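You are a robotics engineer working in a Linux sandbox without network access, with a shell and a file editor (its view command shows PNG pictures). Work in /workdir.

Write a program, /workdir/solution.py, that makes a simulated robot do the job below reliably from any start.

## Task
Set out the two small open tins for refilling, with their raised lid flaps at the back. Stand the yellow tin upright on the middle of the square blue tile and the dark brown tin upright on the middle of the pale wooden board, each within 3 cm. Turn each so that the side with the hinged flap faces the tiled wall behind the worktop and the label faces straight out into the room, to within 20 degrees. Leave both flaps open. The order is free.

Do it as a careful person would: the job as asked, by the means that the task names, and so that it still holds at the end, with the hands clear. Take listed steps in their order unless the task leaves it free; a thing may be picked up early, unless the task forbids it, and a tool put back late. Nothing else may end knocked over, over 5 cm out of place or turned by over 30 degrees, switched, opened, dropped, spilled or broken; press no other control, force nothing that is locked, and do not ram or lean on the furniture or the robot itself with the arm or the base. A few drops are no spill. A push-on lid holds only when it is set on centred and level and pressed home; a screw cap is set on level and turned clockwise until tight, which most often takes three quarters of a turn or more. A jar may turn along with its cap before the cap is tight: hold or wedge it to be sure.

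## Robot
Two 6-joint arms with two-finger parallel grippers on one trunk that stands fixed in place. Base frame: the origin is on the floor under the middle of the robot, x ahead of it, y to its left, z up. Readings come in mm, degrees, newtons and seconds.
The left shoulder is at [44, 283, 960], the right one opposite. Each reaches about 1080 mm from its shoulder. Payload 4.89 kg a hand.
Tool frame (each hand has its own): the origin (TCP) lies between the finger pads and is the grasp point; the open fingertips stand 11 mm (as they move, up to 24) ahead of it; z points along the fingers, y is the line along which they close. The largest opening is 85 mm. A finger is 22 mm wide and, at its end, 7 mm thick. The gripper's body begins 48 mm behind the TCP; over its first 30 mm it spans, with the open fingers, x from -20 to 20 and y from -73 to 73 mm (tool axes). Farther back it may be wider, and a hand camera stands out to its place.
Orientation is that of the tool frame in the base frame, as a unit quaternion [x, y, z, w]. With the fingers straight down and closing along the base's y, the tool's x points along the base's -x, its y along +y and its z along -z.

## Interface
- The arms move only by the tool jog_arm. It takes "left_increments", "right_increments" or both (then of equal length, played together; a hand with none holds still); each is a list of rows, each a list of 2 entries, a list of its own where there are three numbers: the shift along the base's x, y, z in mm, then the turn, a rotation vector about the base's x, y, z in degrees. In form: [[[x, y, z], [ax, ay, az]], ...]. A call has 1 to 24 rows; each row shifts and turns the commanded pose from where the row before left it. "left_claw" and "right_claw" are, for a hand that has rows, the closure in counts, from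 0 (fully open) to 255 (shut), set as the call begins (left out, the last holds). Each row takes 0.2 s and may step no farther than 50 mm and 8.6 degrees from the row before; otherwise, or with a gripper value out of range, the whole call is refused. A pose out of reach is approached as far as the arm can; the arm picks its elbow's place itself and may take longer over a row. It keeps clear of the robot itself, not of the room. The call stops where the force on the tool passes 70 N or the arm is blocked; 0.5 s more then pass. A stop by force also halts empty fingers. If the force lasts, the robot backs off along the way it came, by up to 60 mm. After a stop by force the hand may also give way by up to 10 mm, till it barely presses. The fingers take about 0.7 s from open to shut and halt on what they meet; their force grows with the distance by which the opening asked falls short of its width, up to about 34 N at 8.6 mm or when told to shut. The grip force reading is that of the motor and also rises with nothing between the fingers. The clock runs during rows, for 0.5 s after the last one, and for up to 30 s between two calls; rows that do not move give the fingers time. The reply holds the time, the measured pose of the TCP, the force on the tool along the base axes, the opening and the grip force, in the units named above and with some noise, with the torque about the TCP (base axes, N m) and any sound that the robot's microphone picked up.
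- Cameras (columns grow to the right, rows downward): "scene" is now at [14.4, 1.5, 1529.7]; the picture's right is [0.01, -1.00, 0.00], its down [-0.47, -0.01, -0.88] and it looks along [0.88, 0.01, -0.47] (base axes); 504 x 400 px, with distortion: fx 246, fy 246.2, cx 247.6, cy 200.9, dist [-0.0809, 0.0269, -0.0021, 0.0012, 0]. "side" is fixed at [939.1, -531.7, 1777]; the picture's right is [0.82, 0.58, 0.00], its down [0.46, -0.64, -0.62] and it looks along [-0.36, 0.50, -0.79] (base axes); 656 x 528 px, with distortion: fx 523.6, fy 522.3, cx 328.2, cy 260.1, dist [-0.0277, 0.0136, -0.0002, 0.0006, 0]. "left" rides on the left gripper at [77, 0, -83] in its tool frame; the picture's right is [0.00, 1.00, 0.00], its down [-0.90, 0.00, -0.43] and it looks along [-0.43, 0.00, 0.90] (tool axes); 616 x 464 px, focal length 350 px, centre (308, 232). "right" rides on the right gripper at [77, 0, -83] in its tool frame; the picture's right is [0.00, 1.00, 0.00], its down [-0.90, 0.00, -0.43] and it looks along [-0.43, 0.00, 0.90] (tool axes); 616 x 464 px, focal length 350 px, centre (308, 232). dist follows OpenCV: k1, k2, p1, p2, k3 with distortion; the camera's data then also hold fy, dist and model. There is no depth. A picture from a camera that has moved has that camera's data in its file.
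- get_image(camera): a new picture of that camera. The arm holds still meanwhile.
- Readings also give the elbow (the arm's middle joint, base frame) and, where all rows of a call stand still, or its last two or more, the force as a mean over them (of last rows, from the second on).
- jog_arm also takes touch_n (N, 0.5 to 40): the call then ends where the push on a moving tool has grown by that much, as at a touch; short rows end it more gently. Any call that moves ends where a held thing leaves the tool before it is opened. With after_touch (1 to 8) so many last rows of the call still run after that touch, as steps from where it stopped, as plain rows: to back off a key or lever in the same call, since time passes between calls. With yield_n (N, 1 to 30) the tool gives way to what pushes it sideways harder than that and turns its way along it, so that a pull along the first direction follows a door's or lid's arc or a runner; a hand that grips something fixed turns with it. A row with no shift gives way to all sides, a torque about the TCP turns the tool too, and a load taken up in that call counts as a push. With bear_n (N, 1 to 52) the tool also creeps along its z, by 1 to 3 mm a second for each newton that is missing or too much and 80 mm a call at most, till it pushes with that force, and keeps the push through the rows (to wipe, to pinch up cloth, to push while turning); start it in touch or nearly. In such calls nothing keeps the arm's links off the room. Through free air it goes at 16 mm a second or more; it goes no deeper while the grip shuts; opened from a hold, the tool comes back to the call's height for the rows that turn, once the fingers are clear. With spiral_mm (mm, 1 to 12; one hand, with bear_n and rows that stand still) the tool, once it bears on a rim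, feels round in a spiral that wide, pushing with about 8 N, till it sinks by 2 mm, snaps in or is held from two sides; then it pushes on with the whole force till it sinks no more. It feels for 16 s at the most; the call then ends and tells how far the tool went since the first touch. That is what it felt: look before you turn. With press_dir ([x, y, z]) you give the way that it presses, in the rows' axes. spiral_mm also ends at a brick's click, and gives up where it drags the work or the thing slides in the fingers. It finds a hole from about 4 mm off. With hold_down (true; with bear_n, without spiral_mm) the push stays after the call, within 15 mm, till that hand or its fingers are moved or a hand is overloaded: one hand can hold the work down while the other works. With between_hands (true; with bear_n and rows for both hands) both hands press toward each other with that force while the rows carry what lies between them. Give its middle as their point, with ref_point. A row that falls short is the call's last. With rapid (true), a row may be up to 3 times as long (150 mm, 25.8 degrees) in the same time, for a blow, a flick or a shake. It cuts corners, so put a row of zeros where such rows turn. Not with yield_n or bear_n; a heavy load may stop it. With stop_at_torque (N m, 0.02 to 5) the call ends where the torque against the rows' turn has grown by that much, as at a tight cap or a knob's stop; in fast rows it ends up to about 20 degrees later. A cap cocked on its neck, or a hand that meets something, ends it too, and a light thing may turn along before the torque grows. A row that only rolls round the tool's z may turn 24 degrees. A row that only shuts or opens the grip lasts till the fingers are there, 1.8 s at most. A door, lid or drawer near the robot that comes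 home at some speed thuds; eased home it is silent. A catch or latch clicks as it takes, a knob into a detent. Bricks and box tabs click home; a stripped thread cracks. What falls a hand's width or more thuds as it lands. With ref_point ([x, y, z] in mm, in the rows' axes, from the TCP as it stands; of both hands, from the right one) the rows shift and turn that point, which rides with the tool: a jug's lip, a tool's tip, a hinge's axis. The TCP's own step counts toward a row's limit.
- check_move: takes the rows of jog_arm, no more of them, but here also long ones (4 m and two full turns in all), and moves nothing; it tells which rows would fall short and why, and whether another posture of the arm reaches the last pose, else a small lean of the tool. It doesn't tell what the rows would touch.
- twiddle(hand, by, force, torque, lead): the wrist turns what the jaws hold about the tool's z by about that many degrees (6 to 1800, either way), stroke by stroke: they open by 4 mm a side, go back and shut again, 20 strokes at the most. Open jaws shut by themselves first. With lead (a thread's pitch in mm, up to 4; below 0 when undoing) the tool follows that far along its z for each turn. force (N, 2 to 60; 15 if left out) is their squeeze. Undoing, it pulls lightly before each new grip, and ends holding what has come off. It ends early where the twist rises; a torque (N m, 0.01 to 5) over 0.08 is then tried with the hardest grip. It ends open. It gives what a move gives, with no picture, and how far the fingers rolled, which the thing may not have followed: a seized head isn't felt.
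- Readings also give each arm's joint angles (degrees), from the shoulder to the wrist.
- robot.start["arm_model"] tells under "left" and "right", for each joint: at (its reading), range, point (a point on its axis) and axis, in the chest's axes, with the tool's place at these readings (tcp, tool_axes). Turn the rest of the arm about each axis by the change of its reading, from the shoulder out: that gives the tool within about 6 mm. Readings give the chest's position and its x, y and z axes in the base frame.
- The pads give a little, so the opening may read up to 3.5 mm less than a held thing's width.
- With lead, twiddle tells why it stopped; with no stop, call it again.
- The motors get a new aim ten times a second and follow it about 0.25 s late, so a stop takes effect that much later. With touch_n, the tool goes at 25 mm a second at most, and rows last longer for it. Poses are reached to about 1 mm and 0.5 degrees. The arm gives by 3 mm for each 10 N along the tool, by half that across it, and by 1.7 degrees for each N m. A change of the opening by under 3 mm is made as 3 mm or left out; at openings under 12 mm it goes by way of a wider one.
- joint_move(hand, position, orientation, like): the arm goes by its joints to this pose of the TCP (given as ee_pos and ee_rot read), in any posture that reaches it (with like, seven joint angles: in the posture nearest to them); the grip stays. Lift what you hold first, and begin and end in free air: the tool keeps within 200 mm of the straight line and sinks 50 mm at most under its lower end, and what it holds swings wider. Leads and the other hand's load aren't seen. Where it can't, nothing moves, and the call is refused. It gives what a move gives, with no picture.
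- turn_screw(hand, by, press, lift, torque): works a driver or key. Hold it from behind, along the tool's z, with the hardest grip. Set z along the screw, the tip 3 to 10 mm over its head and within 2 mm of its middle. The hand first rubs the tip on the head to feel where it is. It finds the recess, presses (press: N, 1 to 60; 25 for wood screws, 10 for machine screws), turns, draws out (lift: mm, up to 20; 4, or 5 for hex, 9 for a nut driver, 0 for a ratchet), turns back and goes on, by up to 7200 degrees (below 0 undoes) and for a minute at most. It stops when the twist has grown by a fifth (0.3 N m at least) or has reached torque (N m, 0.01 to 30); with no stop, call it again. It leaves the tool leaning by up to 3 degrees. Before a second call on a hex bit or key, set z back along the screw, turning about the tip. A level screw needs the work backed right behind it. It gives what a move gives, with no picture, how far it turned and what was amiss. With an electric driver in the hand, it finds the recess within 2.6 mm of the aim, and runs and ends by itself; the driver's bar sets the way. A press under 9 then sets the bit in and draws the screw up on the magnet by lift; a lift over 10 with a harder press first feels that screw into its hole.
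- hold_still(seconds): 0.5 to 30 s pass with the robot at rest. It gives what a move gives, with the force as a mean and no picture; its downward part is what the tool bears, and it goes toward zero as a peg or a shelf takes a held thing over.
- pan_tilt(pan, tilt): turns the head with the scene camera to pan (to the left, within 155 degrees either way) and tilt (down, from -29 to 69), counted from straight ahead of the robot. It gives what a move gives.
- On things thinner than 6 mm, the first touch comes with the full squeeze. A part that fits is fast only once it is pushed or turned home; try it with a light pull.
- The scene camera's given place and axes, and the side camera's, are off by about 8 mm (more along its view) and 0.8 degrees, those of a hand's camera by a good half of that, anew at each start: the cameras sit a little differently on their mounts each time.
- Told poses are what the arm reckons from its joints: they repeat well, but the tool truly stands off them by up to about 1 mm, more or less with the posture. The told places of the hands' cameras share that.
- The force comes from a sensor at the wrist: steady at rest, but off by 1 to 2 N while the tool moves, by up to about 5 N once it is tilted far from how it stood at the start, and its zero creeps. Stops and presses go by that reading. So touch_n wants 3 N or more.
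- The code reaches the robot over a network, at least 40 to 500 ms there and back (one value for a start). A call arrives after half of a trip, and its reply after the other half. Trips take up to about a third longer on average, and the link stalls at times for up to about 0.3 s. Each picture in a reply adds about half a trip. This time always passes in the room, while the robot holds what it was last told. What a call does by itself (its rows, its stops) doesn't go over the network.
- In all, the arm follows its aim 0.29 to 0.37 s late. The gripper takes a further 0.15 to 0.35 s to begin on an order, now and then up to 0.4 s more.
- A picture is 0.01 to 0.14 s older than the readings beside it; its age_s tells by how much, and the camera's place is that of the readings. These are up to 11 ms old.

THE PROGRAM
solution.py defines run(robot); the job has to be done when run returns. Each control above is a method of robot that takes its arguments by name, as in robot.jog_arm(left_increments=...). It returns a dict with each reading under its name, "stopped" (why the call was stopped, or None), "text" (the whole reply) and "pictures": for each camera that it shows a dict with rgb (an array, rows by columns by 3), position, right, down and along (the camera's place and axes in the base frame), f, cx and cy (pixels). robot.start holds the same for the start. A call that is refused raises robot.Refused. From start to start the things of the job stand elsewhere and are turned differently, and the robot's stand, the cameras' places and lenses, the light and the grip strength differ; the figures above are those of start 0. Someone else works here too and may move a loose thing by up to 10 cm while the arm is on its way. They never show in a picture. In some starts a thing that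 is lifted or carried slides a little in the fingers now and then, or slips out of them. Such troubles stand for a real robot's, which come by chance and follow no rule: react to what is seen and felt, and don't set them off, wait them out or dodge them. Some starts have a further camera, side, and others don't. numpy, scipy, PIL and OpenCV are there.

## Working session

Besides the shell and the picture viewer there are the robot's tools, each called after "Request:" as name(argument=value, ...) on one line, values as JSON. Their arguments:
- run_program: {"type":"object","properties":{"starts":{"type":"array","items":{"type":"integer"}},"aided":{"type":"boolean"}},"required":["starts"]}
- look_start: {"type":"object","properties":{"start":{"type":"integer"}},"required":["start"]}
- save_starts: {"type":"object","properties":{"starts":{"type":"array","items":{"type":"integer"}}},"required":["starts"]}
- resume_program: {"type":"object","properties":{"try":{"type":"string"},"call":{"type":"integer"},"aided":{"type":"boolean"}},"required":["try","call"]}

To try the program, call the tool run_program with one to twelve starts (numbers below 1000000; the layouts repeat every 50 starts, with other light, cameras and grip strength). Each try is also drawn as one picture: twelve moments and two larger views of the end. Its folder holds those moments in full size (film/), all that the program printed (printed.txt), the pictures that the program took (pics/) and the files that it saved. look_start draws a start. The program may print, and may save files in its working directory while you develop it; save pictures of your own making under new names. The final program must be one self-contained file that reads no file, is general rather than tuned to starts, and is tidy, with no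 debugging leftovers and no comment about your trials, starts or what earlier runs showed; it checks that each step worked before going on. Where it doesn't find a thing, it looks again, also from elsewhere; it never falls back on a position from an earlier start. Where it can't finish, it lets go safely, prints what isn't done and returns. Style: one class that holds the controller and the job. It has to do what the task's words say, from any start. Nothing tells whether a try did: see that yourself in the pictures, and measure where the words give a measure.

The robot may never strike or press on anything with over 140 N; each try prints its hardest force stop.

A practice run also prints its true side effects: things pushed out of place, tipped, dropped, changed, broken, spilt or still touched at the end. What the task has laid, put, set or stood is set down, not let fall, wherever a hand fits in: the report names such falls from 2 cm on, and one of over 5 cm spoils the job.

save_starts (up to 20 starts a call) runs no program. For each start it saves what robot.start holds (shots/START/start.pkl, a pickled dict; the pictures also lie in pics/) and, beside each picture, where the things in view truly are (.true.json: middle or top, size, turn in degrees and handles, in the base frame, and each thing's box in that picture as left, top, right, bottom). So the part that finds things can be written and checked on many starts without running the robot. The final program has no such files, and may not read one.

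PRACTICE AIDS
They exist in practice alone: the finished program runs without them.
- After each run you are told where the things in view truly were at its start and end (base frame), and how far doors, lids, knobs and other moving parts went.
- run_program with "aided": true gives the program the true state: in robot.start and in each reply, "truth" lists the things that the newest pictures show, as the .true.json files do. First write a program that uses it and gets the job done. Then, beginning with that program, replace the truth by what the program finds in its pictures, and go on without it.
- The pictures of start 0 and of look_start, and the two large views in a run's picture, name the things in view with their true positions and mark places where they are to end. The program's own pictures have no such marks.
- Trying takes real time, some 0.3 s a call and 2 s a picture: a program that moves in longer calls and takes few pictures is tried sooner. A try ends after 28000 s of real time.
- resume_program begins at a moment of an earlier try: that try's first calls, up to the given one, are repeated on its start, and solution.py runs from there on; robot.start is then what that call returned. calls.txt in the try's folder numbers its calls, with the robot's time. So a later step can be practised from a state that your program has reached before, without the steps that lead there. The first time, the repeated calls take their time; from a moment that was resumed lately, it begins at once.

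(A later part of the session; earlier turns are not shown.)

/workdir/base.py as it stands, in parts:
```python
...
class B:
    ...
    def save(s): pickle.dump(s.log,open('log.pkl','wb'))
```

Request:
run_program(starts=[30,31,32,33,34,35,36,37,38,39])

```text
start 30: the program ran to its end; ended at 218 s after 115 calls; force stops 0; side effects: none; picture: runs/022_start30/film.png
truly, at the start (base frame, mm): kitchen caddy middle [773.0, 277.0, 955.0], turned 105.0 degrees; floured board middle [860.0, 20.0, 906.0], turned 180.0 degrees; kitchen caddy middle [797.0, -427.0, 955.0], turned -171.0 degrees; tile trivet middle [925.0, -226.0, 906.0], turned -180.0 degrees; kitchen caddy lid middle [716.0, 261.0, 1056.0], turned to 105.0 degrees (shut 0.0, open 105.0); kitchen caddy lid middle [806.0, -486.0, 1056.0], turned to 105.0 degrees (shut 0.0, open 105.0); capsule coffee machine brew lever middle [963.0, 311.0, 1123.0], turned to -24.0 degrees (shut -24.0, open 24.0); gas cooker oven lamp button middle [659.0, -555.0, 822.0], slid to -0.0 (shut 0.0, open 4.0); capsule coffee machine power button middle [971.0, 377.0, 1128.0], slid to -0.0 (shut 0.0, open 4.0); gas cooker large ring knob middle [652.0, -640.0, 834.0], turned to 0.0 degrees (shut 0.0, open 160.0); microwave time dial middle [931.0, 526.0, 1048.0], turned to 0.0 degrees (shut 0.0, open 330.0)
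truly, at the end (base frame, mm): kitchen caddy middle [854.0, 21.0, 967.0], turned -90.0 degrees; floured board middle [860.0, 20.0, 906.0], turned 180.0 degrees; kitchen caddy middle [921.0, -229.0, 967.0], turned -90.0 degrees; tile trivet middle [925.0, -226.0, 906.0], turned -180.0 degrees
truly, parts that move: kitchen caddy lid turns from 0 (shut) to 105 (open) degrees: 105 at the start, 105 to 105 on the way, 105 at the end; kitchen caddy lid turns from 0 (shut) to 105 (open) degrees: 105 at the start, 105 to 105 on the way, 105 at the end; capsule coffee machine brew lever turns from -24 (shut) to 24 (open) degrees: -24 at the start, -24 to -24 on the way, -24 at the end; gas cooker oven lamp button slides from 0 (shut) to 4 (open) mm: -0 at the start, -0 to -0 on the way, -0 at the end; capsule coffee machine power button slides from 0 (shut) to 4 (open) mm: -0 at the start, -0 to -0 on the way, -0 at the end; gas cooker large ring knob turns from 0 (shut) to 160 (open) degrees: 0 at the start, 0 to 0 on the way, 0 at the end; microwave time dial turns from 0 (shut) to 330 (open) degrees: 0 at the start, 0 to 0 on the way, 0 at the end; capsule coffee machine lid turns from 0 (shut) to 80 (open) degrees: -0 at the start, -0 to -0 on the way, -0 at the end
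The hand did not meet the brown tin where it was seen; looking again.
Done: the yellow tin stands on the tile.
Done: the brown tin stands on the board.

start 31: the program ran to its end; ended at 224 s after 119 calls; force stops 0; side effects: none; picture: runs/022_start31/film.png
truly, at the start (base frame, mm): kitchen caddy middle [798.0, 406.0, 955.0], turned 29.0 degrees; floured board middle [860.0, 20.0, 906.0], turned -180.0 degrees; kitchen caddy middle [803.0, -451.0, 955.0], turned 146.0 degrees; tile trivet middle [932.0, -261.0, 906.0], turned -110.0 degrees; kitchen caddy lid middle [770.0, 458.0, 1056.0], turned to 105.0 degrees (shut 0.0, open 105.0)
truly, at the end (base frame, mm): kitchen caddy middle [859.0, 20.0, 967.0], turned -90.0 degrees; floured board middle [860.0, 20.0, 906.0], turned -180.0 degrees; kitchen caddy middle [931.0, -259.0, 967.0], turned -90.0 degrees; tile trivet middle [932.0, -261.0, 906.0], turned -110.0 degrees
truly, parts that move: kitchen caddy lid turns from 0 (shut) to 105 (open) degrees: 105 at the start, 105 to 105 on the way, 105 at the end; kitchen caddy lid turns from 0 (shut) to 105 (open) degrees: 105 at the start, 105 to 105 on the way, 105 at the end; kitchen caddy lid turns from 0 (shut) to 105 (open) degrees: 105 at the start, 105 to 105 on the way, 105 at the end; capsule coffee machine power button slides from 0 (shut) to 4 (open) mm: -0 at the start, -0 to -0 on the way, -0 at the end; capsule coffee machine brew lever turns from -24 (shut) to 24 (open) degrees: -24 at the start, -24 to -24 on the way, -24 at the end; microwave time dial turns from 0 (shut) to 330 (open) degrees: 0 at the start, 0 to 0 on the way, 0 at the end; capsule coffee machine lid turns from 0 (shut) to 80 (open)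 degrees: -0 at the start, -0 to -0 on the way, -0 at the end; microwave start button slides from 0 (shut) to 2 (open) mm: -0 at the start, -0 to -0 on the way, -0 at the end
The hand did not meet the yellow tin where it was seen; looking again.
Done: the yellow tin stands on the tile.
Done: the brown tin stands on the board.

start 32: the program ran to its end; ended at 180 s after 91 calls; force stops 0; side effects: none; picture: runs/022_start32/film.png
truly, at the start (base frame, mm): kitchen caddy middle [770.0, 264.0, 955.0], turned -108.0 degrees; floured board middle [860.0, 20.0, 906.0], turned 180.0 degrees; kitchen caddy middle [753.0, -448.0, 955.0], turned -11.0 degrees; tile trivet middle [800.0, -197.0, 906.0], turned 97.0 degrees; kitchen caddy lid middle [764.0, -390.0, 1056.0], turned to 105.0 degrees (shut 0.0, open 105.0); kitchen caddy lid middle [827.0, 246.0, 1056.0], turned to 105.0 degrees (shut 0.0, open 105.0); gas cooker oven lamp button middle [659.0, -555.0, 822.0], slid to -0.0 (shut 0.0, open 4.0); gas cooker large ring knob middle [652.0, -640.0, 834.0], turned to -0.0 degrees (shut 0.0, open 160.0)
truly, at the end (base frame, mm): kitchen caddy middle [864.0, 22.0, 967.0], turned -90.0 degrees; floured board middle [860.0, 20.0, 906.0], turned 180.0 degrees; kitchen caddy middle [795.0, -197.0, 967.0], turned -90.0 degrees; tile trivet middle [800.0, -197.0, 906.0], turned 97.0 degrees; kitchen caddy lid middle [855.0, -197.0, 1068.0], turned to 105.0 degrees (shut 0.0, open 105.0)
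truly, parts that move: kitchen caddy lid turns from 0 (shut) to 105 (open) degrees: 105 at the start, 105 to 105 on the way, 105 at the end; kitchen caddy lid turns from 0 (shut) to 105 (open) degrees: 105 at the start, 105 to 105 on the way, 105 at the end; gas cooker oven lamp button slides from 0 (shut) to 4 (open) mm: -0 at the start, -0 to -0 on the way, -0 at the end; gas cooker large ring knob turns from 0 (shut) to 160 (open) degrees: -0 at the start, -0 to -0 on the way, -0 at the end; capsule coffee machine brew lever turns from -24 (shut) to 24 (open) degrees: -24 at the start, -24 to -24 on the way, -24 at the end; capsule coffee machine power button slides from 0 (shut) to 4 (open) mm: -0 at the start, -0 to -0 on the way, -0 at the end; capsule coffee machine lid turns from 0 (shut) to 80 (open) degrees: -0 at the start, -0 to -0 on the way, -0 at the end; microwave time dial turns from 0 (shut) to 330 (open) degrees: 0 at the start, 0 to 0 on the way, 0 at the end
The hand did not meet the yellow tin where it was seen; looking again.
Done: the yellow tin stands on the tile.
Done: the brown tin stands on the board.

start 33: the program ran to its end; ended at 291 s after 156 calls; force stops 0; side effects: none; picture: runs/022_start33/film.png
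truly, at the start (base frame, mm): kitchen caddy middle [785.0, 329.0, 955.0], turned 56.0 degrees; floured board middle [936.0, 12.0, 906.0], turned -5.0 degrees; kitchen caddy middle [977.0, -389.0, 955.0], turned 111.0 degrees; tile trivet middle [906.0, -222.0, 906.0], turned 177.0 degrees; kitchen caddy lid middle [736.0, 362.0, 1056.0], turned to 105.0 degrees (shut 0.0, open 105.0)
truly, at the end (base frame, mm): kitchen caddy middle [931.0, 9.0, 967.0], turned -90.0 degrees; floured board middle [936.0, 10.0, 906.0], turned -4.0 degrees; kitchen caddy middle [895.0, -224.0, 967.0], turned -90.0 degrees; tile trivet middle [906.0, -222.0, 906.0], turned 177.0 degrees
truly, parts that move: kitchen caddy lid turns from 0 (shut) to 105 (open) degrees: 105 at the start, 102.5 to 105 on the way, 102.7 at the end; capsule coffee machine brew lever turns from -24 (shut) to 24 (open) degrees: -24 at the start, -24 to -24 on the way, -24 at the end; capsule coffee machine power button slides from 0 (shut) to 4 (open) mm: -0 at the start, -0 to -0 on the way, -0 at the end; capsule coffee machine lid turns from 0 (shut) to 80 (open) degrees: -0 at the start, -0 to -0 on the way, -0 at the end; microwave time dial turns from 0 (shut) to 330 (open) degrees: 0 at the start, 0 to 0 on the way, 0 at the end; kitchen caddy lid turns from 0 (shut) to 105 (open) degrees: 105 at the start, 105 to 105 on the way, 105 at the end; gas cooker oven lamp button slides from 0 (shut) to 4 (open) mm: -0 at the start, -0 to -0 on the way, -0 at the end; gas cooker large ring knob turns from 0 (shut) to 160 (open) degrees: -0 at the start, -0 to -0 on the way, -0 at the end
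Done: the yellow tin stands on the tile.
Done: the brown tin stands on the board.

start 34: the program ran to its end; ended at 208 s after 105 calls; force stops 0; side effects: none; picture: runs/022_start34/film.png
truly, at the start (base frame, mm): kitchen caddy middle [736.0, 307.0, 955.0], turned -3.0 degrees; floured board middle [819.0, -71.0, 906.0], turned 5.0 degrees; kitchen caddy middle [947.0, -506.0, 955.0], turned 80.0 degrees; tile trivet middle [824.0, -294.0, 906.0], turned 159.0 degrees; kitchen caddy lid middle [740.0, 366.0, 1056.0], turned to 105.0 degrees (shut 0.0, open 105.0); capsule coffee machine brew lever middle [963.0, 261.0, 1123.0], turned to -24.0 degrees (shut -24.0, open 24.0)
truly, at the end (base frame, mm): kitchen caddy middle [826.0, -72.0, 967.0], turned -90.0 degrees; floured board middle [819.0, -71.0, 906.0], turned 5.0 degrees; kitchen caddy middle [828.0, -297.0, 967.0], turned -90.0 degrees; tile trivet middle [824.0, -294.0, 906.0], turned 159.0 degrees; kitchen caddy lid middle [887.0, -297.0, 1068.0], turned to 105.0 degrees (shut 0.0, open 105.0)
truly, parts that move: kitchen caddy lid turns from 0 (shut) to 105 (open) degrees: 105 at the start, 105 to 105 on the way, 105 at the end; capsule coffee machine brew lever turns from -24 (shut) to 24 (open) degrees: -24 at the start, -24 to -24 on the way, -24 at the end; capsule coffee machine power button slides from 0 (shut) to 4 (open) mm: -0 at the start, -0 to -0 on the way, -0 at the end; microwave time dial turns from 0 (shut) to 330 (open) degrees: 0 at the start, 0 to 0 on the way, 0 at the end; capsule coffee machine lid turns from 0 (shut) to 80 (open) degrees: -0 at the start, -0 to -0 on the way, -0 at the end; kitchen caddy lid turns from 0 (shut)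 to 105 (open) degrees: 105 at the start, 105 to 105 on the way, 105 at the end; kitchen caddy lid turns from 0 (shut) to 105 (open) degrees: 105 at the start, 105 to 105 on the way, 105 at the end; gas cooker large ring knob turns from 0 (shut) to 160 (open) degrees: -0 at the start, -0 to -0 on the way, -0 at the end
Done: the yellow tin stands on the tile.
Done: the brown tin stands on the board.

start 35: the program ran to its end; ended at 154 s after 79 calls; force stops 0; side effects: none; picture: runs/022_start35/film.png
truly, at the start (base frame, mm): kitchen caddy middle [769.0, 251.0, 955.0], turned -114.0 degrees; floured board middle [835.0, 39.0, 906.0], turned 7.0 degrees; kitchen caddy middle [1002.0, -450.0, 955.0], turned -78.0 degrees; tile trivet middle [912.0, -263.0, 906.0], turned 133.0 degrees; kitchen caddy lid middle [823.0, 226.0, 1056.0], turned to 105.0 degrees (shut 0.0, open 105.0)
truly, at the end (base frame, mm): kitchen caddy middle [827.0, 39.0, 967.0], turned -89.0 degrees; floured board middle [835.0, 39.0, 906.0], turned 7.0 degrees; kitchen caddy middle [909.0, -265.0, 967.0], turned -90.0 degrees; tile trivet middle [912.0, -263.0, 906.0], turned 133.0 degrees
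truly, parts that move: kitchen caddy lid turns from 0 (shut) to 105 (open) degrees: 105 at the start, 105 to 105 on the way, 105 at the end; capsule coffee machine brew lever turns from -24 (shut) to 24 (open) degrees: -24 at the start, -24 to -24 on the way, -24 at the end; capsule coffee machine power button slides from 0 (shut) to 4 (open) mm: -0 at the start, -0 to -0 on the way, -0 at the end; capsule coffee machine lid turns from 0 (shut) to 80 (open) degrees: -0 at the start, -0 to -0 on the way, -0 at the end; microwave time dial turns from 0 (shut) to 330 (open) degrees: 0 at the start, 0 to 0 on the way, 0 at the end; microwave start button slides from 0 (shut) to 2 (open) mm: -0 at the start, -0 to -0 on the way, -0 at the end; microwave stop button slides from 0 (shut) to 2 (open) mm: -0 at the start, -0 to -0 on the way, -0 at the end; kitchen caddy lid turns from 0 (shut) to 105 (open) degrees: 105 at the start, 105 to 105 on the way, 105 at the end
Done: the yellow tin stands on the tile.
Done: the brown tin stands on the board.

start 36: the program ran to its end; ended at 195 s after 87 calls; force stops 0; side effects: none; picture: runs/022_start36/film.png
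truly, at the start (base frame, mm): kitchen caddy middle [842.0, 300.0, 955.0], turned -88.0 degrees; floured board middle [806.0, -17.0, 906.0], turned -163.0 degrees; kitchen caddy middle [737.0, -428.0, 955.0], turned -107.0 degrees; tile trivet middle [825.0, -264.0, 906.0], turned -83.0 degrees; kitchen caddy lid middle [794.0, -446.0, 1056.0], turned to 105.0 degrees (shut 0.0, open 105.0)
truly, at the end (base frame, mm): kitchen caddy middle [803.0, -18.0, 967.0], turned -90.0 degrees; floured board middle [806.0, -17.0, 906.0], turned -163.0 degrees; kitchen caddy middle [823.0, -264.0, 967.0], turned -90.0 degrees; tile trivet middle [825.0, -264.0, 906.0], turned -83.0 degrees; kitchen caddy lid middle [883.0, -264.0, 1068.0], turned to 105.0 degrees (shut 0.0, open 105.0)
truly, parts that move: kitchen caddy lid turns from 0 (shut) to 105 (open) degrees: 105 at the start, 105 to 105 on the way, 105 at the end; kitchen caddy lid turns from 0 (shut) to 105 (open) degrees: 105 at the start, 105 to 105 on the way, 105 at the end; capsule coffee machine brew lever turns from -24 (shut) to 24 (open) degrees: -24 at the start, -24 to -24 on the way, -24 at the end; capsule coffee machine power button slides from 0 (shut) to 4 (open) mm: -0 at the start, -0 to -0 on the way, -0 at the end; capsule coffee machine lid turns from 0 (shut) to 80 (open) degrees: -0 at the start, -0 to -0 on the way, -0 at the end; microwave time dial turns from 0 (shut) to 330 (open) degrees: 0 at the start, 0 to 0 on the way, 0 at the end; kitchen caddy lid turns from 0 (shut) to 105 (open) degrees: 105 at the start, 105 to 105 on the way, 105 at the end; microwave start button slides from 0 (shut) to 2 (open) mm: -0 at the start, -0 to -0 on the way, -0 at the end
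The hand did not meet the brown tin where it was seen; looking again.
Done: the yellow tin stands on the tile.
Done: the brown tin stands on the board.

start 37: the program ran to its end; ended at 171 s after 83 calls; force stops 0; side effects: none; picture: runs/022_start37/film.png
truly, at the start (base frame, mm): kitchen caddy middle [832.0, 199.0, 955.0], turned -68.0 degrees; floured board middle [860.0, -30.0, 906.0], turned 180.0 degrees; kitchen caddy middle [1010.0, -448.0, 955.0], turned 160.0 degrees; tile trivet middle [829.0, -257.0, 906.0], turned -70.0 degrees
truly, at the end (base frame, mm): kitchen caddy middle [858.0, -28.0, 967.0], turned -90.0 degrees; floured board middle [860.0, -30.0, 906.0], turned 180.0 degrees; kitchen caddy middle [829.0, -262.0, 967.0], turned -91.0 degrees; tile trivet middle [829.0, -257.0, 906.0], turned -70.0 degrees; kitchen caddy lid middle [888.0, -263.0, 1068.0], turned to 105.0 degrees (shut 0.0, open 105.0)
truly, parts that move: kitchen caddy lid turns from 0 (shut) to 105 (open) degrees: 105 at the start, 105 to 105 on the way, 105 at the end; capsule coffee machine brew lever turns from -24 (shut) to 24 (open) degrees: -24 at the start, -24 to -24 on the way, -24 at the end; capsule coffee machine power button slides from 0 (shut) to 4 (open) mm: -0 at the start, -0 to -0 on the way, -0 at the end; capsule coffee machine lid turns from 0 (shut) to 80 (open) degrees: -0 at the start, -0 to -0 on the way, -0 at the end; microwave time dial turns from 0 (shut) to 330 (open) degrees: 0 at the start, 0 to 0 on the way, 0 at the end; kitchen caddy lid turns from 0 (shut) to 105 (open) degrees: 105 at the start, 105 to 105 on the way, 105 at the end; gas stop cock lever turns from 90 (shut) to 0 (open) degrees: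 0 at the start, 0 to 0 on the way, 0 at the end; kitchen caddy lid turns from 0 (shut) to 105 (open) degrees: 105 at the start, 105 to 105 on the way, 105 at the end
Done: the yellow tin stands on the tile.
Done: the brown tin stands on the board.

start 38: the program ran to its end; ended at 163 s after 79 calls; force stops 0; side effects: none; picture: runs/022_start38/film.png
truly, at the start (base frame, mm): kitchen caddy middle [761.0, 286.0, 955.0], turned -87.0 degrees; floured board middle [860.0, 20.0, 906.0], turned 180.0 degrees; kitchen caddy middle [935.0, -446.0, 955.0], turned -148.0 degrees; tile trivet middle [853.0, -240.0, 906.0], turned 98.0 degrees; kitchen caddy lid middle [820.0, 289.0, 1056.0], turned to 105.0 degrees (shut 0.0, open 105.0)
truly, at the end (base frame, mm): kitchen caddy middle [865.0, 23.0, 967.0], turned -91.0 degrees; floured board middle [860.0, 20.0, 906.0], turned 180.0 degrees; kitchen caddy middle [850.0, -239.0, 967.0], turned -90.0 degrees; tile trivet middle [853.0, -240.0, 906.0], turned 98.0 degrees
truly, parts that move: kitchen caddy lid turns from 0 (shut) to 105 (open) degrees: 105 at the start, 105 to 105 on the way, 105 at the end; capsule coffee machine brew lever turns from -24 (shut) to 24 (open) degrees: -24 at the start, -24 to -24 on the way, -24 at the end; capsule coffee machine power button slides from 0 (shut) to 4 (open) mm: -0 at the start, -0 to -0 on the way, -0 at the end; capsule coffee machine lid turns from 0 (shut) to 80 (open) degrees: -0 at the start, -0 to -0 on the way, -0 at the end; microwave time dial turns from 0 (shut) to 330 (open) degrees: 0 at the start, 0 to 0 on the way, 0 at the end; kitchen caddy lid turns from 0 (shut) to 105 (open) degrees: 105 at the start, 105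 to 105 on the way, 105 at the end; gas cooker large ring knob turns from 0 (shut) to 160 (open) degrees: -0 at the start, -0 to -0 on the way, -0 at the end; kitchen caddy lid turns from 0 (shut) to 105 (open) degrees: 105 at the start, 105 to 105 on the way, 105 at the end
Done: the yellow tin stands on the tile.
Done: the brown tin stands on the board.

start 39: the program ran to its end; ended at 186 s after 91 calls; force stops 0; side effects: none; picture: runs/022_start39/film.png
truly, at the start (base frame, mm): kitchen caddy middle [699.0, 209.0, 955.0], turned 15.0 degrees; floured board middle [810.0, 20.0, 906.0], turned 180.0 degrees; kitchen caddy middle [924.0, -405.0, 955.0], turned -114.0 degrees; tile trivet middle [830.0, -220.0, 906.0], turned 180.0 degrees; kitchen caddy lid middle [684.0, 266.0, 1056.0], turned to 105.0 degrees (shut 0.0, open 105.0); gas cooker oven lamp button middle [609.0, -555.0, 822.0], slid to -0.0 (shut 0.0, open 4.0); kitchen caddy lid middle [978.0, -429.0, 1056.0], turned to 105.0 degrees (shut 0.0, open 105.0); gas cooker large ring knob middle [602.0, -640.0, 834.0], turned to 0.0 degrees (shut 0.0, open 160.0); capsule coffee machine brew lever middle [913.0, 311.0, 1123.0], turned to -24.0 degrees (shut -24.0, open 24.0)
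truly, at the end (base frame, mm): kitchen caddy middle [810.0, 18.0, 967.0], turned -90.0 degrees; floured board middle [810.0, 20.0, 906.0], turned 180.0 degrees; kitchen caddy middle [827.0, -219.0, 967.0], turned -90.0 degrees; tile trivet middle [830.0, -220.0, 906.0], turned 180.0 degrees; capsule coffee machine brew lever middle [913.0, 311.0, 1123.0], turned to -24.0 degrees (shut -24.0, open 24.0); kitchen caddy lid middle [887.0, -219.0, 1068.0], turned to 105.0 degrees (shut 0.0, open 105.0)
truly, parts that move: kitchen caddy lid turns from 0 (shut) to 105 (open) degrees: 105 at the start, 105 to 105 on the way, 105 at the end; gas cooker oven lamp button slides from 0 (shut) to 4 (open) mm: -0 at the start, -0 to -0 on the way, -0 at the end; kitchen caddy lid turns from 0 (shut) to 105 (open) degrees: 105 at the start, 105 to 105 on the way, 105 at the end; gas cooker large ring knob turns from 0 (shut) to 160 (open) degrees: 0 at the start, 0 to 0 on the way, 0 at the end; capsule coffee machine brew lever turns from -24 (shut) to 24 (open) degrees: -24 at the start, -24 to -24 on the way, -24 at the end; kitchen caddy lid turns from 0 (shut) to 105 (open) degrees: 105 at the start, 105 to 105 on the way, 105 at the end; capsule coffee machine power button slides from 0 (shut) to 4 (open) mm: -0 at the start, -0 to -0 on the way, -0 at the end; capsule coffee machine lid turns from 0 (shut) to 80 (open) degrees: -0 at the start, -0 to -0 on the way, -0 at the end
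Done: the yellow tin stands on the tile.
Done: the brown tin stands on the board.
```

Request:
run_program(starts=[40,41,42,43,44,45,46,47,48,49])

```text
start 40: the program ran to its end; ended at 258 s after 147 calls; force stops 0; side effects: none; picture: runs/023_start40/film.png
truly, at the start (base frame, mm): kitchen caddy middle [764.0, 176.0, 955.0], turned 51.0 degrees; floured board middle [860.0, -30.0, 906.0], turned 180.0 degrees; kitchen caddy middle [807.0, -441.0, 955.0], turned -58.0 degrees; tile trivet middle [898.0, -250.0, 906.0], turned 28.0 degrees; kitchen caddy lid middle [718.0, 213.0, 1056.0], turned to 105.0 degrees (shut 0.0, open 105.0); kitchen caddy lid middle [857.0, -410.0, 1056.0], turned to 105.0 degrees (shut 0.0, open 105.0)
truly, at the end (base frame, mm): kitchen caddy middle [858.0, -27.0, 967.0], turned -91.0 degrees; floured board middle [860.0, -30.0, 906.0], turned 180.0 degrees; kitchen caddy middle [898.0, -254.0, 967.0], turned -90.0 degrees; tile trivet middle [898.0, -250.0, 906.0], turned 28.0 degrees
truly, parts that move: kitchen caddy lid turns from 0 (shut) to 105 (open) degrees: 105 at the start, 105 to 105 on the way, 105 at the end; kitchen caddy lid turns from 0 (shut) to 105 (open) degrees: 105 at the start, 105 to 105 on the way, 105 at the end; capsule coffee machine brew lever turns from -24 (shut) to 24 (open) degrees: -24 at the start, -24 to -24 on the way, -24 at the end; capsule coffee machine power button slides from 0 (shut) to 4 (open) mm: -0 at the start, -0 to -0 on the way, -0 at the end; capsule coffee machine lid turns from 0 (shut) to 80 (open) degrees: -0 at the start, -0 to -0 on the way, -0 at the end; gas cooker large ring knob turns from 0 (shut) to 160 (open) degrees: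 -0 at the start, -0 to -0 on the way, -0 at the end; gas cooker second ring knob turns from 0 (shut) to 160 (open) degrees: -0 at the start, -0 to -0 on the way, -0 at the end; kitchen caddy lid turns from 0 (shut) to 105 (open) degrees: 105 at the start, 105 to 105 on the way, 105 at the end
The yellow tin was missed or slid in the fingers; looking again.
The yellow tin was missed or slid in the fingers; looking again.
The hand did not meet the yellow tin where it was seen; looking again.
Done: the yellow tin stands on the tile.
Done: the brown tin stands on the board.

start 41: the program ran to its end; ended at 296 s after 141 calls; force stops 0; side effects: none; picture: runs/023_start41/film.png
truly, at the start (base frame, mm): kitchen caddy middle [760.0, 321.0, 955.0], turned -173.0 degrees; floured board middle [923.0, -54.0, 906.0], turned -90.0 degrees; kitchen caddy middle [998.0, -405.0, 955.0], turned -1.0 degrees; tile trivet middle [805.0, -276.0, 906.0], turned -176.0 degrees; kitchen caddy lid middle [768.0, 262.0, 1056.0], turned to 105.0 degrees (shut 0.0, open 105.0); capsule coffee machine brew lever middle [963.0, 261.0, 1123.0], turned to -24.0 degrees (shut -24.0, open 24.0)
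truly, at the end (base frame, mm): kitchen caddy middle [926.0, -53.0, 967.0], turned -91.0 degrees; floured board middle [923.0, -54.0, 906.0], turned -90.0 degrees; kitchen caddy middle [803.0, -273.0, 967.0], turned -89.0 degrees; tile trivet middle [805.0, -276.0, 906.0], turned -176.0 degrees; kitchen caddy lid middle [862.0, -272.0, 1068.0], turned to 104.7 degrees (shut 0.0, open 105.0)
truly, parts that move: kitchen caddy lid turns from 0 (shut) to 105 (open) degrees: 105 at the start, 104.7 to 105 on the way, 104.7 at the end; capsule coffee machine brew lever turns from -24 (shut) to 24 (open) degrees: -24 at the start, -24 to -24 on the way, -24 at the end; capsule coffee machine power button slides from 0 (shut) to 4 (open) mm: -0 at the start, -0 to -0 on the way, -0 at the end; microwave time dial turns from 0 (shut) to 330 (open) degrees: 0 at the start, 0 to 0 on the way, 0 at the end; capsule coffee machine lid turns from 0 (shut) to 80 (open) degrees: -0 at the start, -0 to -0 on the way, -0 at the end; kitchen caddy lid turns from 0 (shut) to 105 (open) degrees: 104.6 at the start, 104.6 to 104.6 on the way, 104.6 at the end; kitchen caddy lid turns from 0 (shut) to 105 (open) degrees: 105 at the start, 105 to 105 on the way, 105 at the end; gas stop cock lever turns from 90 (shut) to 0 (open) degrees: 0 at the start, 0 to 0 on the way, 0 at the end
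The hand did not meet the yellow tin where it was seen; looking again.
The yellow tin was missed or slid in the fingers; looking again.
The brown tin was missed or slid in the fingers; looking again.
Done: the yellow tin stands on the tile.
Done: the brown tin stands on the board.

start 42: the program ran to its end; ended at 168 s after 95 calls; force stops 0; side effects: none; picture: runs/023_start42/film.png
truly, at the start (base frame, mm): kitchen caddy middle [765.0, 374.0, 955.0], turned -153.0 degrees; floured board middle [804.0, 117.0, 906.0], turned 94.0 degrees; kitchen caddy middle [741.0, -376.0, 955.0], turned -34.0 degrees; tile trivet middle [913.0, -220.0, 906.0], turned -96.0 degrees; kitchen caddy lid middle [792.0, 321.0, 1056.0], turned to 105.0 degrees (shut 0.0, open 105.0); kitchen caddy lid middle [774.0, -327.0, 1056.0], turned to 105.0 degrees (shut 0.0, open 105.0)
truly, at the end (base frame, mm): kitchen caddy middle [810.0, 120.0, 967.0], turned -90.0 degrees; floured board middle [804.0, 117.0, 906.0], turned 94.0 degrees; kitchen caddy middle [907.0, -214.0, 967.0], turned -90.0 degrees; tile trivet middle [913.0, -220.0, 906.0], turned -96.0 degrees; kitchen caddy lid middle [869.0, 120.0, 1068.0], turned to 105.0 degrees (shut 0.0, open 105.0)
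truly, parts that move: kitchen caddy lid turns from 0 (shut) to 105 (open) degrees: 105 at the start, 105 to 105 on the way, 105 at the end; kitchen caddy lid turns from 0 (shut) to 105 (open) degrees: 105 at the start, 105 to 105 on the way, 105 at the end; capsule coffee machine power button slides from 0 (shut) to 4 (open) mm: -0 at the start, -0 to -0 on the way, -0 at the end; capsule coffee machine brew lever turns from -24 (shut) to 24 (open) degrees: -24 at the start, -24 to -24 on the way, -24 at the end; microwave time dial turns from 0 (shut) to 330 (open) degrees: 0 at the start, 0 to 0 on the way, 0 at the end; capsule coffee machine lid turns from 0 (shut) to 80 (open) degrees: -0 at the start, -0 to -0 on the way, -0 at the end; gas cooker oven lamp button slides from 0 (shut) to 4 (open) mm: -0 at the start, -0 to -0 on the way, -0 at the end; gas cooker large ring knob turns from 0 (shut) to 160 (open) degrees: 0 at the start, 0 to 0 on the way, 0 at the end
Done: the yellow tin stands on the tile.
Done: the brown tin stands on the board.

start 43: the program ran to its end; ended at 221 s after 117 calls; force stops 0; side effects: none; picture: runs/023_start43/film.png
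truly, at the start (base frame, mm): kitchen caddy middle [836.0, 249.0, 955.0], turned 100.0 degrees; floured board middle [951.0, 7.0, 906.0], turned -1.0 degrees; kitchen caddy middle [820.0, -418.0, 955.0], turned -111.0 degrees; tile trivet middle [826.0, -184.0, 906.0], turned -16.0 degrees; kitchen caddy lid middle [778.0, 238.0, 1056.0], turned to 105.0 degrees (shut 0.0, open 105.0); kitchen caddy lid middle [875.0, -440.0, 1056.0], turned to 105.0 degrees (shut 0.0, open 105.0); gas cooker oven lamp button middle [659.0, -555.0, 822.0], slid to -0.0 (shut 0.0, open 4.0)
truly, at the end (base frame, mm): kitchen caddy middle [945.0, 12.0, 967.0], turned -92.0 degrees; floured board middle [951.0, 7.0, 906.0], turned -1.0 degrees; kitchen caddy middle [821.0, -187.0, 967.0], turned -90.0 degrees; tile trivet middle [826.0, -184.0, 906.0], turned -16.0 degrees; kitchen caddy lid middle [880.0, -187.0, 1068.0], turned to 105.0 degrees (shut 0.0, open 105.0)
truly, parts that move: kitchen caddy lid turns from 0 (shut) to 105 (open) degrees: 105 at the start, 105 to 105 on the way, 105 at the end; kitchen caddy lid turns from 0 (shut) to 105 (open) degrees: 105 at the start, 105 to 105 on the way, 105 at the end; gas cooker oven lamp button slides from 0 (shut) to 4 (open) mm: -0 at the start, -0 to -0 on the way, -0 at the end; kitchen caddy lid turns from 0 (shut) to 105 (open) degrees: 105 at the start, 105 to 105 on the way, 105 at the end; capsule coffee machine brew lever turns from -24 (shut) to 24 (open) degrees: -24 at the start, -24 to -24 on the way, -24 at the end; capsule coffee machine power button slides from 0 (shut) to 4 (open) mm: -0 at the start, -0 to -0 on the way, -0 at the end; capsule coffee machine lid turns from 0 (shut) to 80 (open) degrees: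 -0 at the start, -0 to -0 on the way, -0 at the end; microwave time dial turns from 0 (shut) to 330 (open) degrees: 0 at the start, 0 to 0 on the way, 0 at the end
The hand did not meet the yellow tin where it was seen; looking again.
Done: the yellow tin stands on the tile.
Done: the brown tin stands on the board.

start 44: the program ran to its end; ended at 171 s after 87 calls; force stops 0; side effects: none; picture: runs/023_start44/film.png
truly, at the start (base frame, mm): kitchen caddy middle [826.0, 365.0, 955.0], turned -73.0 degrees; floured board middle [775.0, 76.0, 906.0], turned 87.0 degrees; kitchen caddy middle [909.0, -423.0, 955.0], turned -97.0 degrees; tile trivet middle [890.0, -193.0, 906.0], turned 129.0 degrees; kitchen caddy lid middle [883.0, 382.0, 1056.0], turned to 105.0 degrees (shut 0.0, open 105.0)
truly, at the end (base frame, mm): kitchen caddy middle [772.0, 81.0, 967.0], turned -90.0 degrees; floured board middle [775.0, 76.0, 906.0], turned 87.0 degrees; kitchen caddy middle [886.0, -198.0, 967.0], turned -90.0 degrees; tile trivet middle [890.0, -193.0, 906.0], turned 129.0 degrees; kitchen caddy lid middle [831.0, 81.0, 1068.0], turned to 105.0 degrees (shut 0.0, open 105.0)
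truly, parts that move: kitchen caddy lid turns from 0 (shut) to 105 (open) degrees: 105 at the start, 105 to 105 on the way, 105 at the end; capsule coffee machine power button slides from 0 (shut) to 4 (open) mm: -0 at the start, -0 to -0 on the way, -0 at the end; capsule coffee machine brew lever turns from -24 (shut) to 24 (open) degrees: -24 at the start, -24 to -24 on the way, -24 at the end; capsule coffee machine lid turns from 0 (shut) to 80 (open) degrees: -0 at the start, -0 to -0 on the way, -0 at the end; microwave time dial turns from 0 (shut) to 330 (open) degrees: 0 at the start, 0 to 0 on the way, 0 at the end; microwave start button slides from 0 (shut) to 2 (open) mm: -0 at the start, -0 to -0 on the way, -0 at the end; microwave stop button slides from 0 (shut) to 2 (open) mm: -0 at the start, -0 to -0 on the way, -0 at the end; gas stop cock lever turns from 90 (shut) to 0 (open) degrees: 0 at the start, 0 to 0 on the way, 0 at the end
The hand did not meet the yellow tin where it was seen; looking again.
Done: the yellow tin stands on the tile.
Done: the brown tin stands on the board.

start 45: the program ran to its end; ended at 264 s after 131 calls; force stops 0; side effects: none; picture: runs/023_start45/film.png
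truly, at the start (base frame, mm): kitchen caddy middle [814.0, 315.0, 955.0], turned -166.0 degrees; floured board middle [860.0, 20.0, 906.0], turned -180.0 degrees; kitchen caddy middle [819.0, -448.0, 955.0], turned 169.0 degrees; tile trivet middle [970.0, -182.0, 906.0], turned -103.0 degrees
truly, at the end (base frame, mm): kitchen caddy middle [858.0, 16.0, 967.0], turned -90.0 degrees; floured board middle [860.0, 20.0, 906.0], turned 180.0 degrees; kitchen caddy middle [973.0, -184.0, 967.0], turned -90.0 degrees; tile trivet middle [970.0, -182.0, 906.0], turned -103.0 degrees
truly, parts that move: kitchen caddy lid turns from 0 (shut) to 105 (open) degrees: 105 at the start, 102.6 to 105 on the way, 102.8 at the end; kitchen caddy lid turns from 0 (shut) to 105 (open) degrees: 105 at the start, 105 to 105 on the way, 105 at the end; kitchen caddy lid turns from 0 (shut) to 105 (open) degrees: 105 at the start, 105 to 105 on the way, 105 at the end; capsule coffee machine brew lever turns from -24 (shut) to 24 (open) degrees: -24 at the start, -24 to -24 on the way, -24 at the end; capsule coffee machine power button slides from 0 (shut) to 4 (open) mm: -0 at the start, -0 to -0 on the way, -0 at the end; capsule coffee machine lid turns from 0 (shut) to 80 (open) degrees: -0 at the start, -0 to -0 on the way, -0 at the end; microwave time dial turns from 0 (shut) to 330 (open) degrees: 0 at the start, 0 to 0 on the way, 0 at the end; microwave start button slides from 0 (shut) to 2 (open) mm: -0 at the start, -0 to -0 on the way, -0 at the end
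The yellow tin was missed or slid in the fingers; looking again.
The brown tin was missed or slid in the fingers; looking again.
Done: the yellow tin stands on the tile.
Done: the brown tin stands on the board.

start 46: the program ran to its end; ended at 247 s after 132 calls; force stops 0; side effects: none; picture: runs/023_start46/film.png
truly, at the start (base frame, mm): kitchen caddy middle [741.0, 275.0, 955.0], turned 130.0 degrees; floured board middle [794.0, 26.0, 906.0], turned 112.0 degrees; kitchen caddy middle [733.0, -469.0, 955.0], turned 7.0 degrees; tile trivet middle [902.0, -247.0, 906.0], turned -56.0 degrees; kitchen caddy lid middle [726.0, -410.0, 1056.0], turned to 105.0 degrees (shut 0.0, open 105.0); kitchen caddy lid middle [695.0, 237.0, 1056.0], turned to 105.0 degrees (shut 0.0, open 105.0); gas cooker oven lamp button middle [659.0, -605.0, 822.0], slid to -0.0 (shut 0.0, open 4.0); gas cooker large ring knob middle [652.0, -690.0, 834.0], turned to 0.0 degrees (shut 0.0, open 160.0)
truly, at the end (base frame, mm): kitchen caddy middle [792.0, 23.0, 967.0], turned -90.0 degrees; floured board middle [794.0, 26.0, 906.0], turned 112.0 degrees; kitchen caddy middle [899.0, -251.0, 967.0], turned -90.0 degrees; tile trivet middle [902.0, -247.0, 906.0], turned -56.0 degrees; kitchen caddy lid middle [851.0, 23.0, 1068.0], turned to 105.0 degrees (shut 0.0, open 105.0)
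truly, parts that move: kitchen caddy lid turns from 0 (shut) to 105 (open) degrees: 105 at the start, 105 to 105 on the way, 105 at the end; kitchen caddy lid turns from 0 (shut) to 105 (open) degrees: 105 at the start, 105 to 105 on the way, 105 at the end; gas cooker oven lamp button slides from 0 (shut) to 4 (open) mm: -0 at the start, -0 to -0 on the way, -0 at the end; gas cooker large ring knob turns from 0 (shut) to 160 (open) degrees: 0 at the start, 0 to 0 on the way, 0 at the end; capsule coffee machine brew lever turns from -24 (shut) to 24 (open) degrees: -24 at the start, -24 to -24 on the way, -24 at the end; capsule coffee machine power button slides from 0 (shut) to 4 (open) mm: -0 at the start, -0 to -0 on the way, -0 at the end; microwave time dial turns from 0 (shut) to 330 (open) degrees: 0 at the start, 0 to 0 on the way, 0 at the end; capsule coffee machine lid turns from 0 (shut) to 80 (open) degrees: -0 at the start, -0 to -0 on the way, -0 at the end
The hand did not meet the yellow tin where it was seen; looking again.
The yellow tin was missed or slid in the fingers; looking again.
Done: the yellow tin stands on the tile.
Done: the brown tin stands on the board.

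start 47: the program ran to its end; ended at 154 s after 81 calls; force stops 0; side effects: none; picture: runs/023_start47/film.png
truly, at the start (base frame, mm): kitchen caddy middle [749.0, 287.0, 955.0], turned -41.0 degrees; floured board middle [808.0, 3.0, 906.0], turned -142.0 degrees; kitchen caddy middle [991.0, -431.0, 955.0], turned -151.0 degrees; tile trivet middle [784.0, -328.0, 906.0], turned -54.0 degrees; kitchen caddy lid middle [788.0, 331.0, 1056.0], turned to 105.0 degrees (shut 0.0, open 105.0)
truly, at the end (base frame, mm): kitchen caddy middle [810.0, 2.0, 967.0], turned -90.0 degrees; floured board middle [808.0, 3.0, 906.0], turned -142.0 degrees; kitchen caddy middle [780.0, -327.0, 967.0], turned -90.0 degrees; tile trivet middle [784.0, -328.0, 906.0], turned -54.0 degrees; kitchen caddy lid middle [840.0, -327.0, 1068.0], turned to 105.0 degrees (shut 0.0, open 105.0)
truly, parts that move: kitchen caddy lid turns from 0 (shut) to 105 (open) degrees: 105 at the start, 105 to 105 on the way, 105 at the end; capsule coffee machine brew lever turns from -24 (shut) to 24 (open) degrees: -24 at the start, -24 to -24 on the way, -24 at the end; capsule coffee machine power button slides from 0 (shut) to 4 (open) mm: -0 at the start, -0 to -0 on the way, -0 at the end; capsule coffee machine lid turns from 0 (shut) to 80 (open) degrees: -0 at the start, -0 to -0 on the way, -0 at the end; microwave time dial turns from 0 (shut) to 330 (open) degrees: 0 at the start, 0 to 0 on the way, 0 at the end; kitchen caddy lid turns from 0 (shut) to 105 (open) degrees: 105 at the start, 105 to 105 on the way, 105 at the end; gas cooker oven lamp button slides from 0 (shut) to 4 (open) mm: -0 at the start, -0 to -0 on the way, -0 at the end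; gas cooker large ring knob turns from 0 (shut) to 160 (open) degrees: 0 at the start, 0 to 0 on the way, 0 at the end
Done: the yellow tin stands on the tile.
Done: the brown tin stands on the board.

start 48: the program ran to its end; ended at 176 s after 95 calls; force stops 0; side effects: none; picture: runs/023_start48/film.png
truly, at the start (base frame, mm): kitchen caddy middle [756.0, 322.0, 955.0], turned -30.0 degrees; floured board middle [815.0, 78.0, 906.0], turned -127.0 degrees; kitchen caddy middle [813.0, -414.0, 955.0], turned 32.0 degrees; tile trivet middle [855.0, -195.0, 906.0], turned -169.0 degrees; kitchen caddy lid middle [782.0, -364.0, 1056.0], turned to 105.0 degrees (shut 0.0, open 105.0); kitchen caddy lid middle [786.0, 373.0, 1056.0], turned to 105.0 degrees (shut 0.0, open 105.0)
truly, at the end (base frame, mm): kitchen caddy middle [815.0, 80.0, 967.0], turned -90.0 degrees; floured board middle [815.0, 78.0, 906.0], turned -127.0 degrees; kitchen caddy middle [849.0, -195.0, 967.0], turned -90.0 degrees; tile trivet middle [855.0, -195.0, 906.0], turned -169.0 degrees; kitchen caddy lid middle [874.0, 80.0, 1068.0], turned to 105.0 degrees (shut 0.0, open 105.0)
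truly, parts that move: kitchen caddy lid turns from 0 (shut) to 105 (open) degrees: 105 at the start, 105 to 105 on the way, 105 at the end; kitchen caddy lid turns from 0 (shut) to 105 (open) degrees: 105 at the start, 105 to 105 on the way, 105 at the end; capsule coffee machine brew lever turns from -24 (shut) to 24 (open) degrees: -24 at the start, -24 to -24 on the way, -24 at the end; capsule coffee machine power button slides from 0 (shut) to 4 (open) mm: -0 at the start, -0 to -0 on the way, -0 at the end; capsule coffee machine lid turns from 0 (shut) to 80 (open) degrees: -0 at the start, -0 to -0 on the way, -0 at the end; microwave time dial turns from 0 (shut) to 330 (open) degrees: 0 at the start, 0 to 0 on the way, 0 at the end; gas cooker large ring knob turns from 0 (shut) to 160 (open) degrees: -0 at the start, -0 to -0 on the way, -0 at the end; gas cooker second ring knob turns from 0 (shut) to 160 (open) degrees: -0 at the start, -0 to -0 on the way, -0 at the end
Done: the yellow tin stands on the tile.
Done: the brown tin stands on the board.

start 49: the program ran to its end; ended at 169 s after 97 calls; force stops 0; side effects: none; picture: runs/023_start49/film.png
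truly, at the start (base frame, mm): kitchen caddy middle [728.0, 126.0, 955.0], turned 173.0 degrees; floured board middle [823.0, -44.0, 906.0], turned -1.0 degrees; kitchen caddy middle [786.0, -459.0, 955.0], turned -68.0 degrees; tile trivet middle [696.0, -283.0, 906.0], turned 179.0 degrees; kitchen caddy lid middle [721.0, 67.0, 1056.0], turned to 105.0 degrees (shut 0.0, open 105.0); kitchen caddy lid middle [841.0, -437.0, 1056.0], turned to 105.0 degrees (shut 0.0, open 105.0); capsule coffee machine brew lever middle [913.0, 261.0, 1123.0], turned to -24.0 degrees (shut -24.0, open 24.0)
truly, at the end (base frame, mm): kitchen caddy middle [824.0, -41.0, 967.0], turned -91.0 degrees; floured board middle [823.0, -44.0, 906.0], turned -1.0 degrees; kitchen caddy middle [694.0, -285.0, 967.0], turned -90.0 degrees; tile trivet middle [696.0, -283.0, 906.0], turned 179.0 degrees; kitchen caddy lid middle [753.0, -285.0, 1068.0], turned to 105.0 degrees (shut 0.0, open 105.0); capsule coffee machine brew lever middle [913.0, 261.0, 1123.0], turned to -24.0 degrees (shut -24.0, open 24.0)
truly, parts that move: kitchen caddy lid turns from 0 (shut) to 105 (open) degrees: 105 at the start, 105 to 105 on the way, 105 at the end; kitchen caddy lid turns from 0 (shut) to 105 (open) degrees: 105 at the start, 105 to 105 on the way, 105 at the end; capsule coffee machine brew lever turns from -24 (shut) to 24 (open) degrees: -24 at the start, -24 to -24 on the way, -24 at the end; capsule coffee machine power button slides from 0 (shut) to 4 (open) mm: -0 at the start, -0 to -0 on the way, -0 at the end; capsule coffee machine lid turns from 0 (shut) to 80 (open) degrees: -0 at the start, -0 to -0 on the way, -0 at the end; gas cooker large ring knob turns from 0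 (shut) to 160 (open) degrees: 0 at the start, 0 to 0 on the way, 0 at the end; gas cooker second ring knob turns from 0 (shut) to 160 (open) degrees: 0 at the start, 0 to 0 on the way, 0 at the end; gas cooker third ring knob turns from 0 (shut) to 160 (open) degrees: -0 at the start, -0 to -0 on the way, -0 at the end
The hand did not meet the brown tin where it was seen; looking again.
Done: the yellow tin stands on the tile.
Done: the brown tin stands on the board.
```

```bash
cd /workdir && python - <<'EOF'
from PIL import Image,ImageDraw
import glob
fs=sorted(glob.glob('runs/022_*/film.png')+glob.glob('runs/023_*/film.png'))
W=Image.new('RGB',(5*360,4*260))
for i,f in enumerate(fs):
    im=Image.open(f).convert('RGB').crop((210,640,450,813)).resize((360,260),Image.LANCZOS)
    ImageDraw.Draw(im).text((4,4),f.split('/')[1],fill='red')
    W.paste(im,(i%5*360,i//5*260))
W.save('v/final_ends.png')
EOF
md5sum solution.py clean_v5.py runs/023_start49/solution.py; grep -l 'missed or slid' runs/02[23]_*/printed.txt | wc -l; grep -l 'did not meet' runs/02[23]_*/printed.txt | wc -l
```

```text
5fd78afb09ef237cd6689a77b7588fa2  solution.py
5fd78afb09ef237cd6689a77b7588fa2  clean_v5.py
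5fd78afb09ef237cd6689a77b7588fa2  runs/023_start49/solution.py
4
10
```

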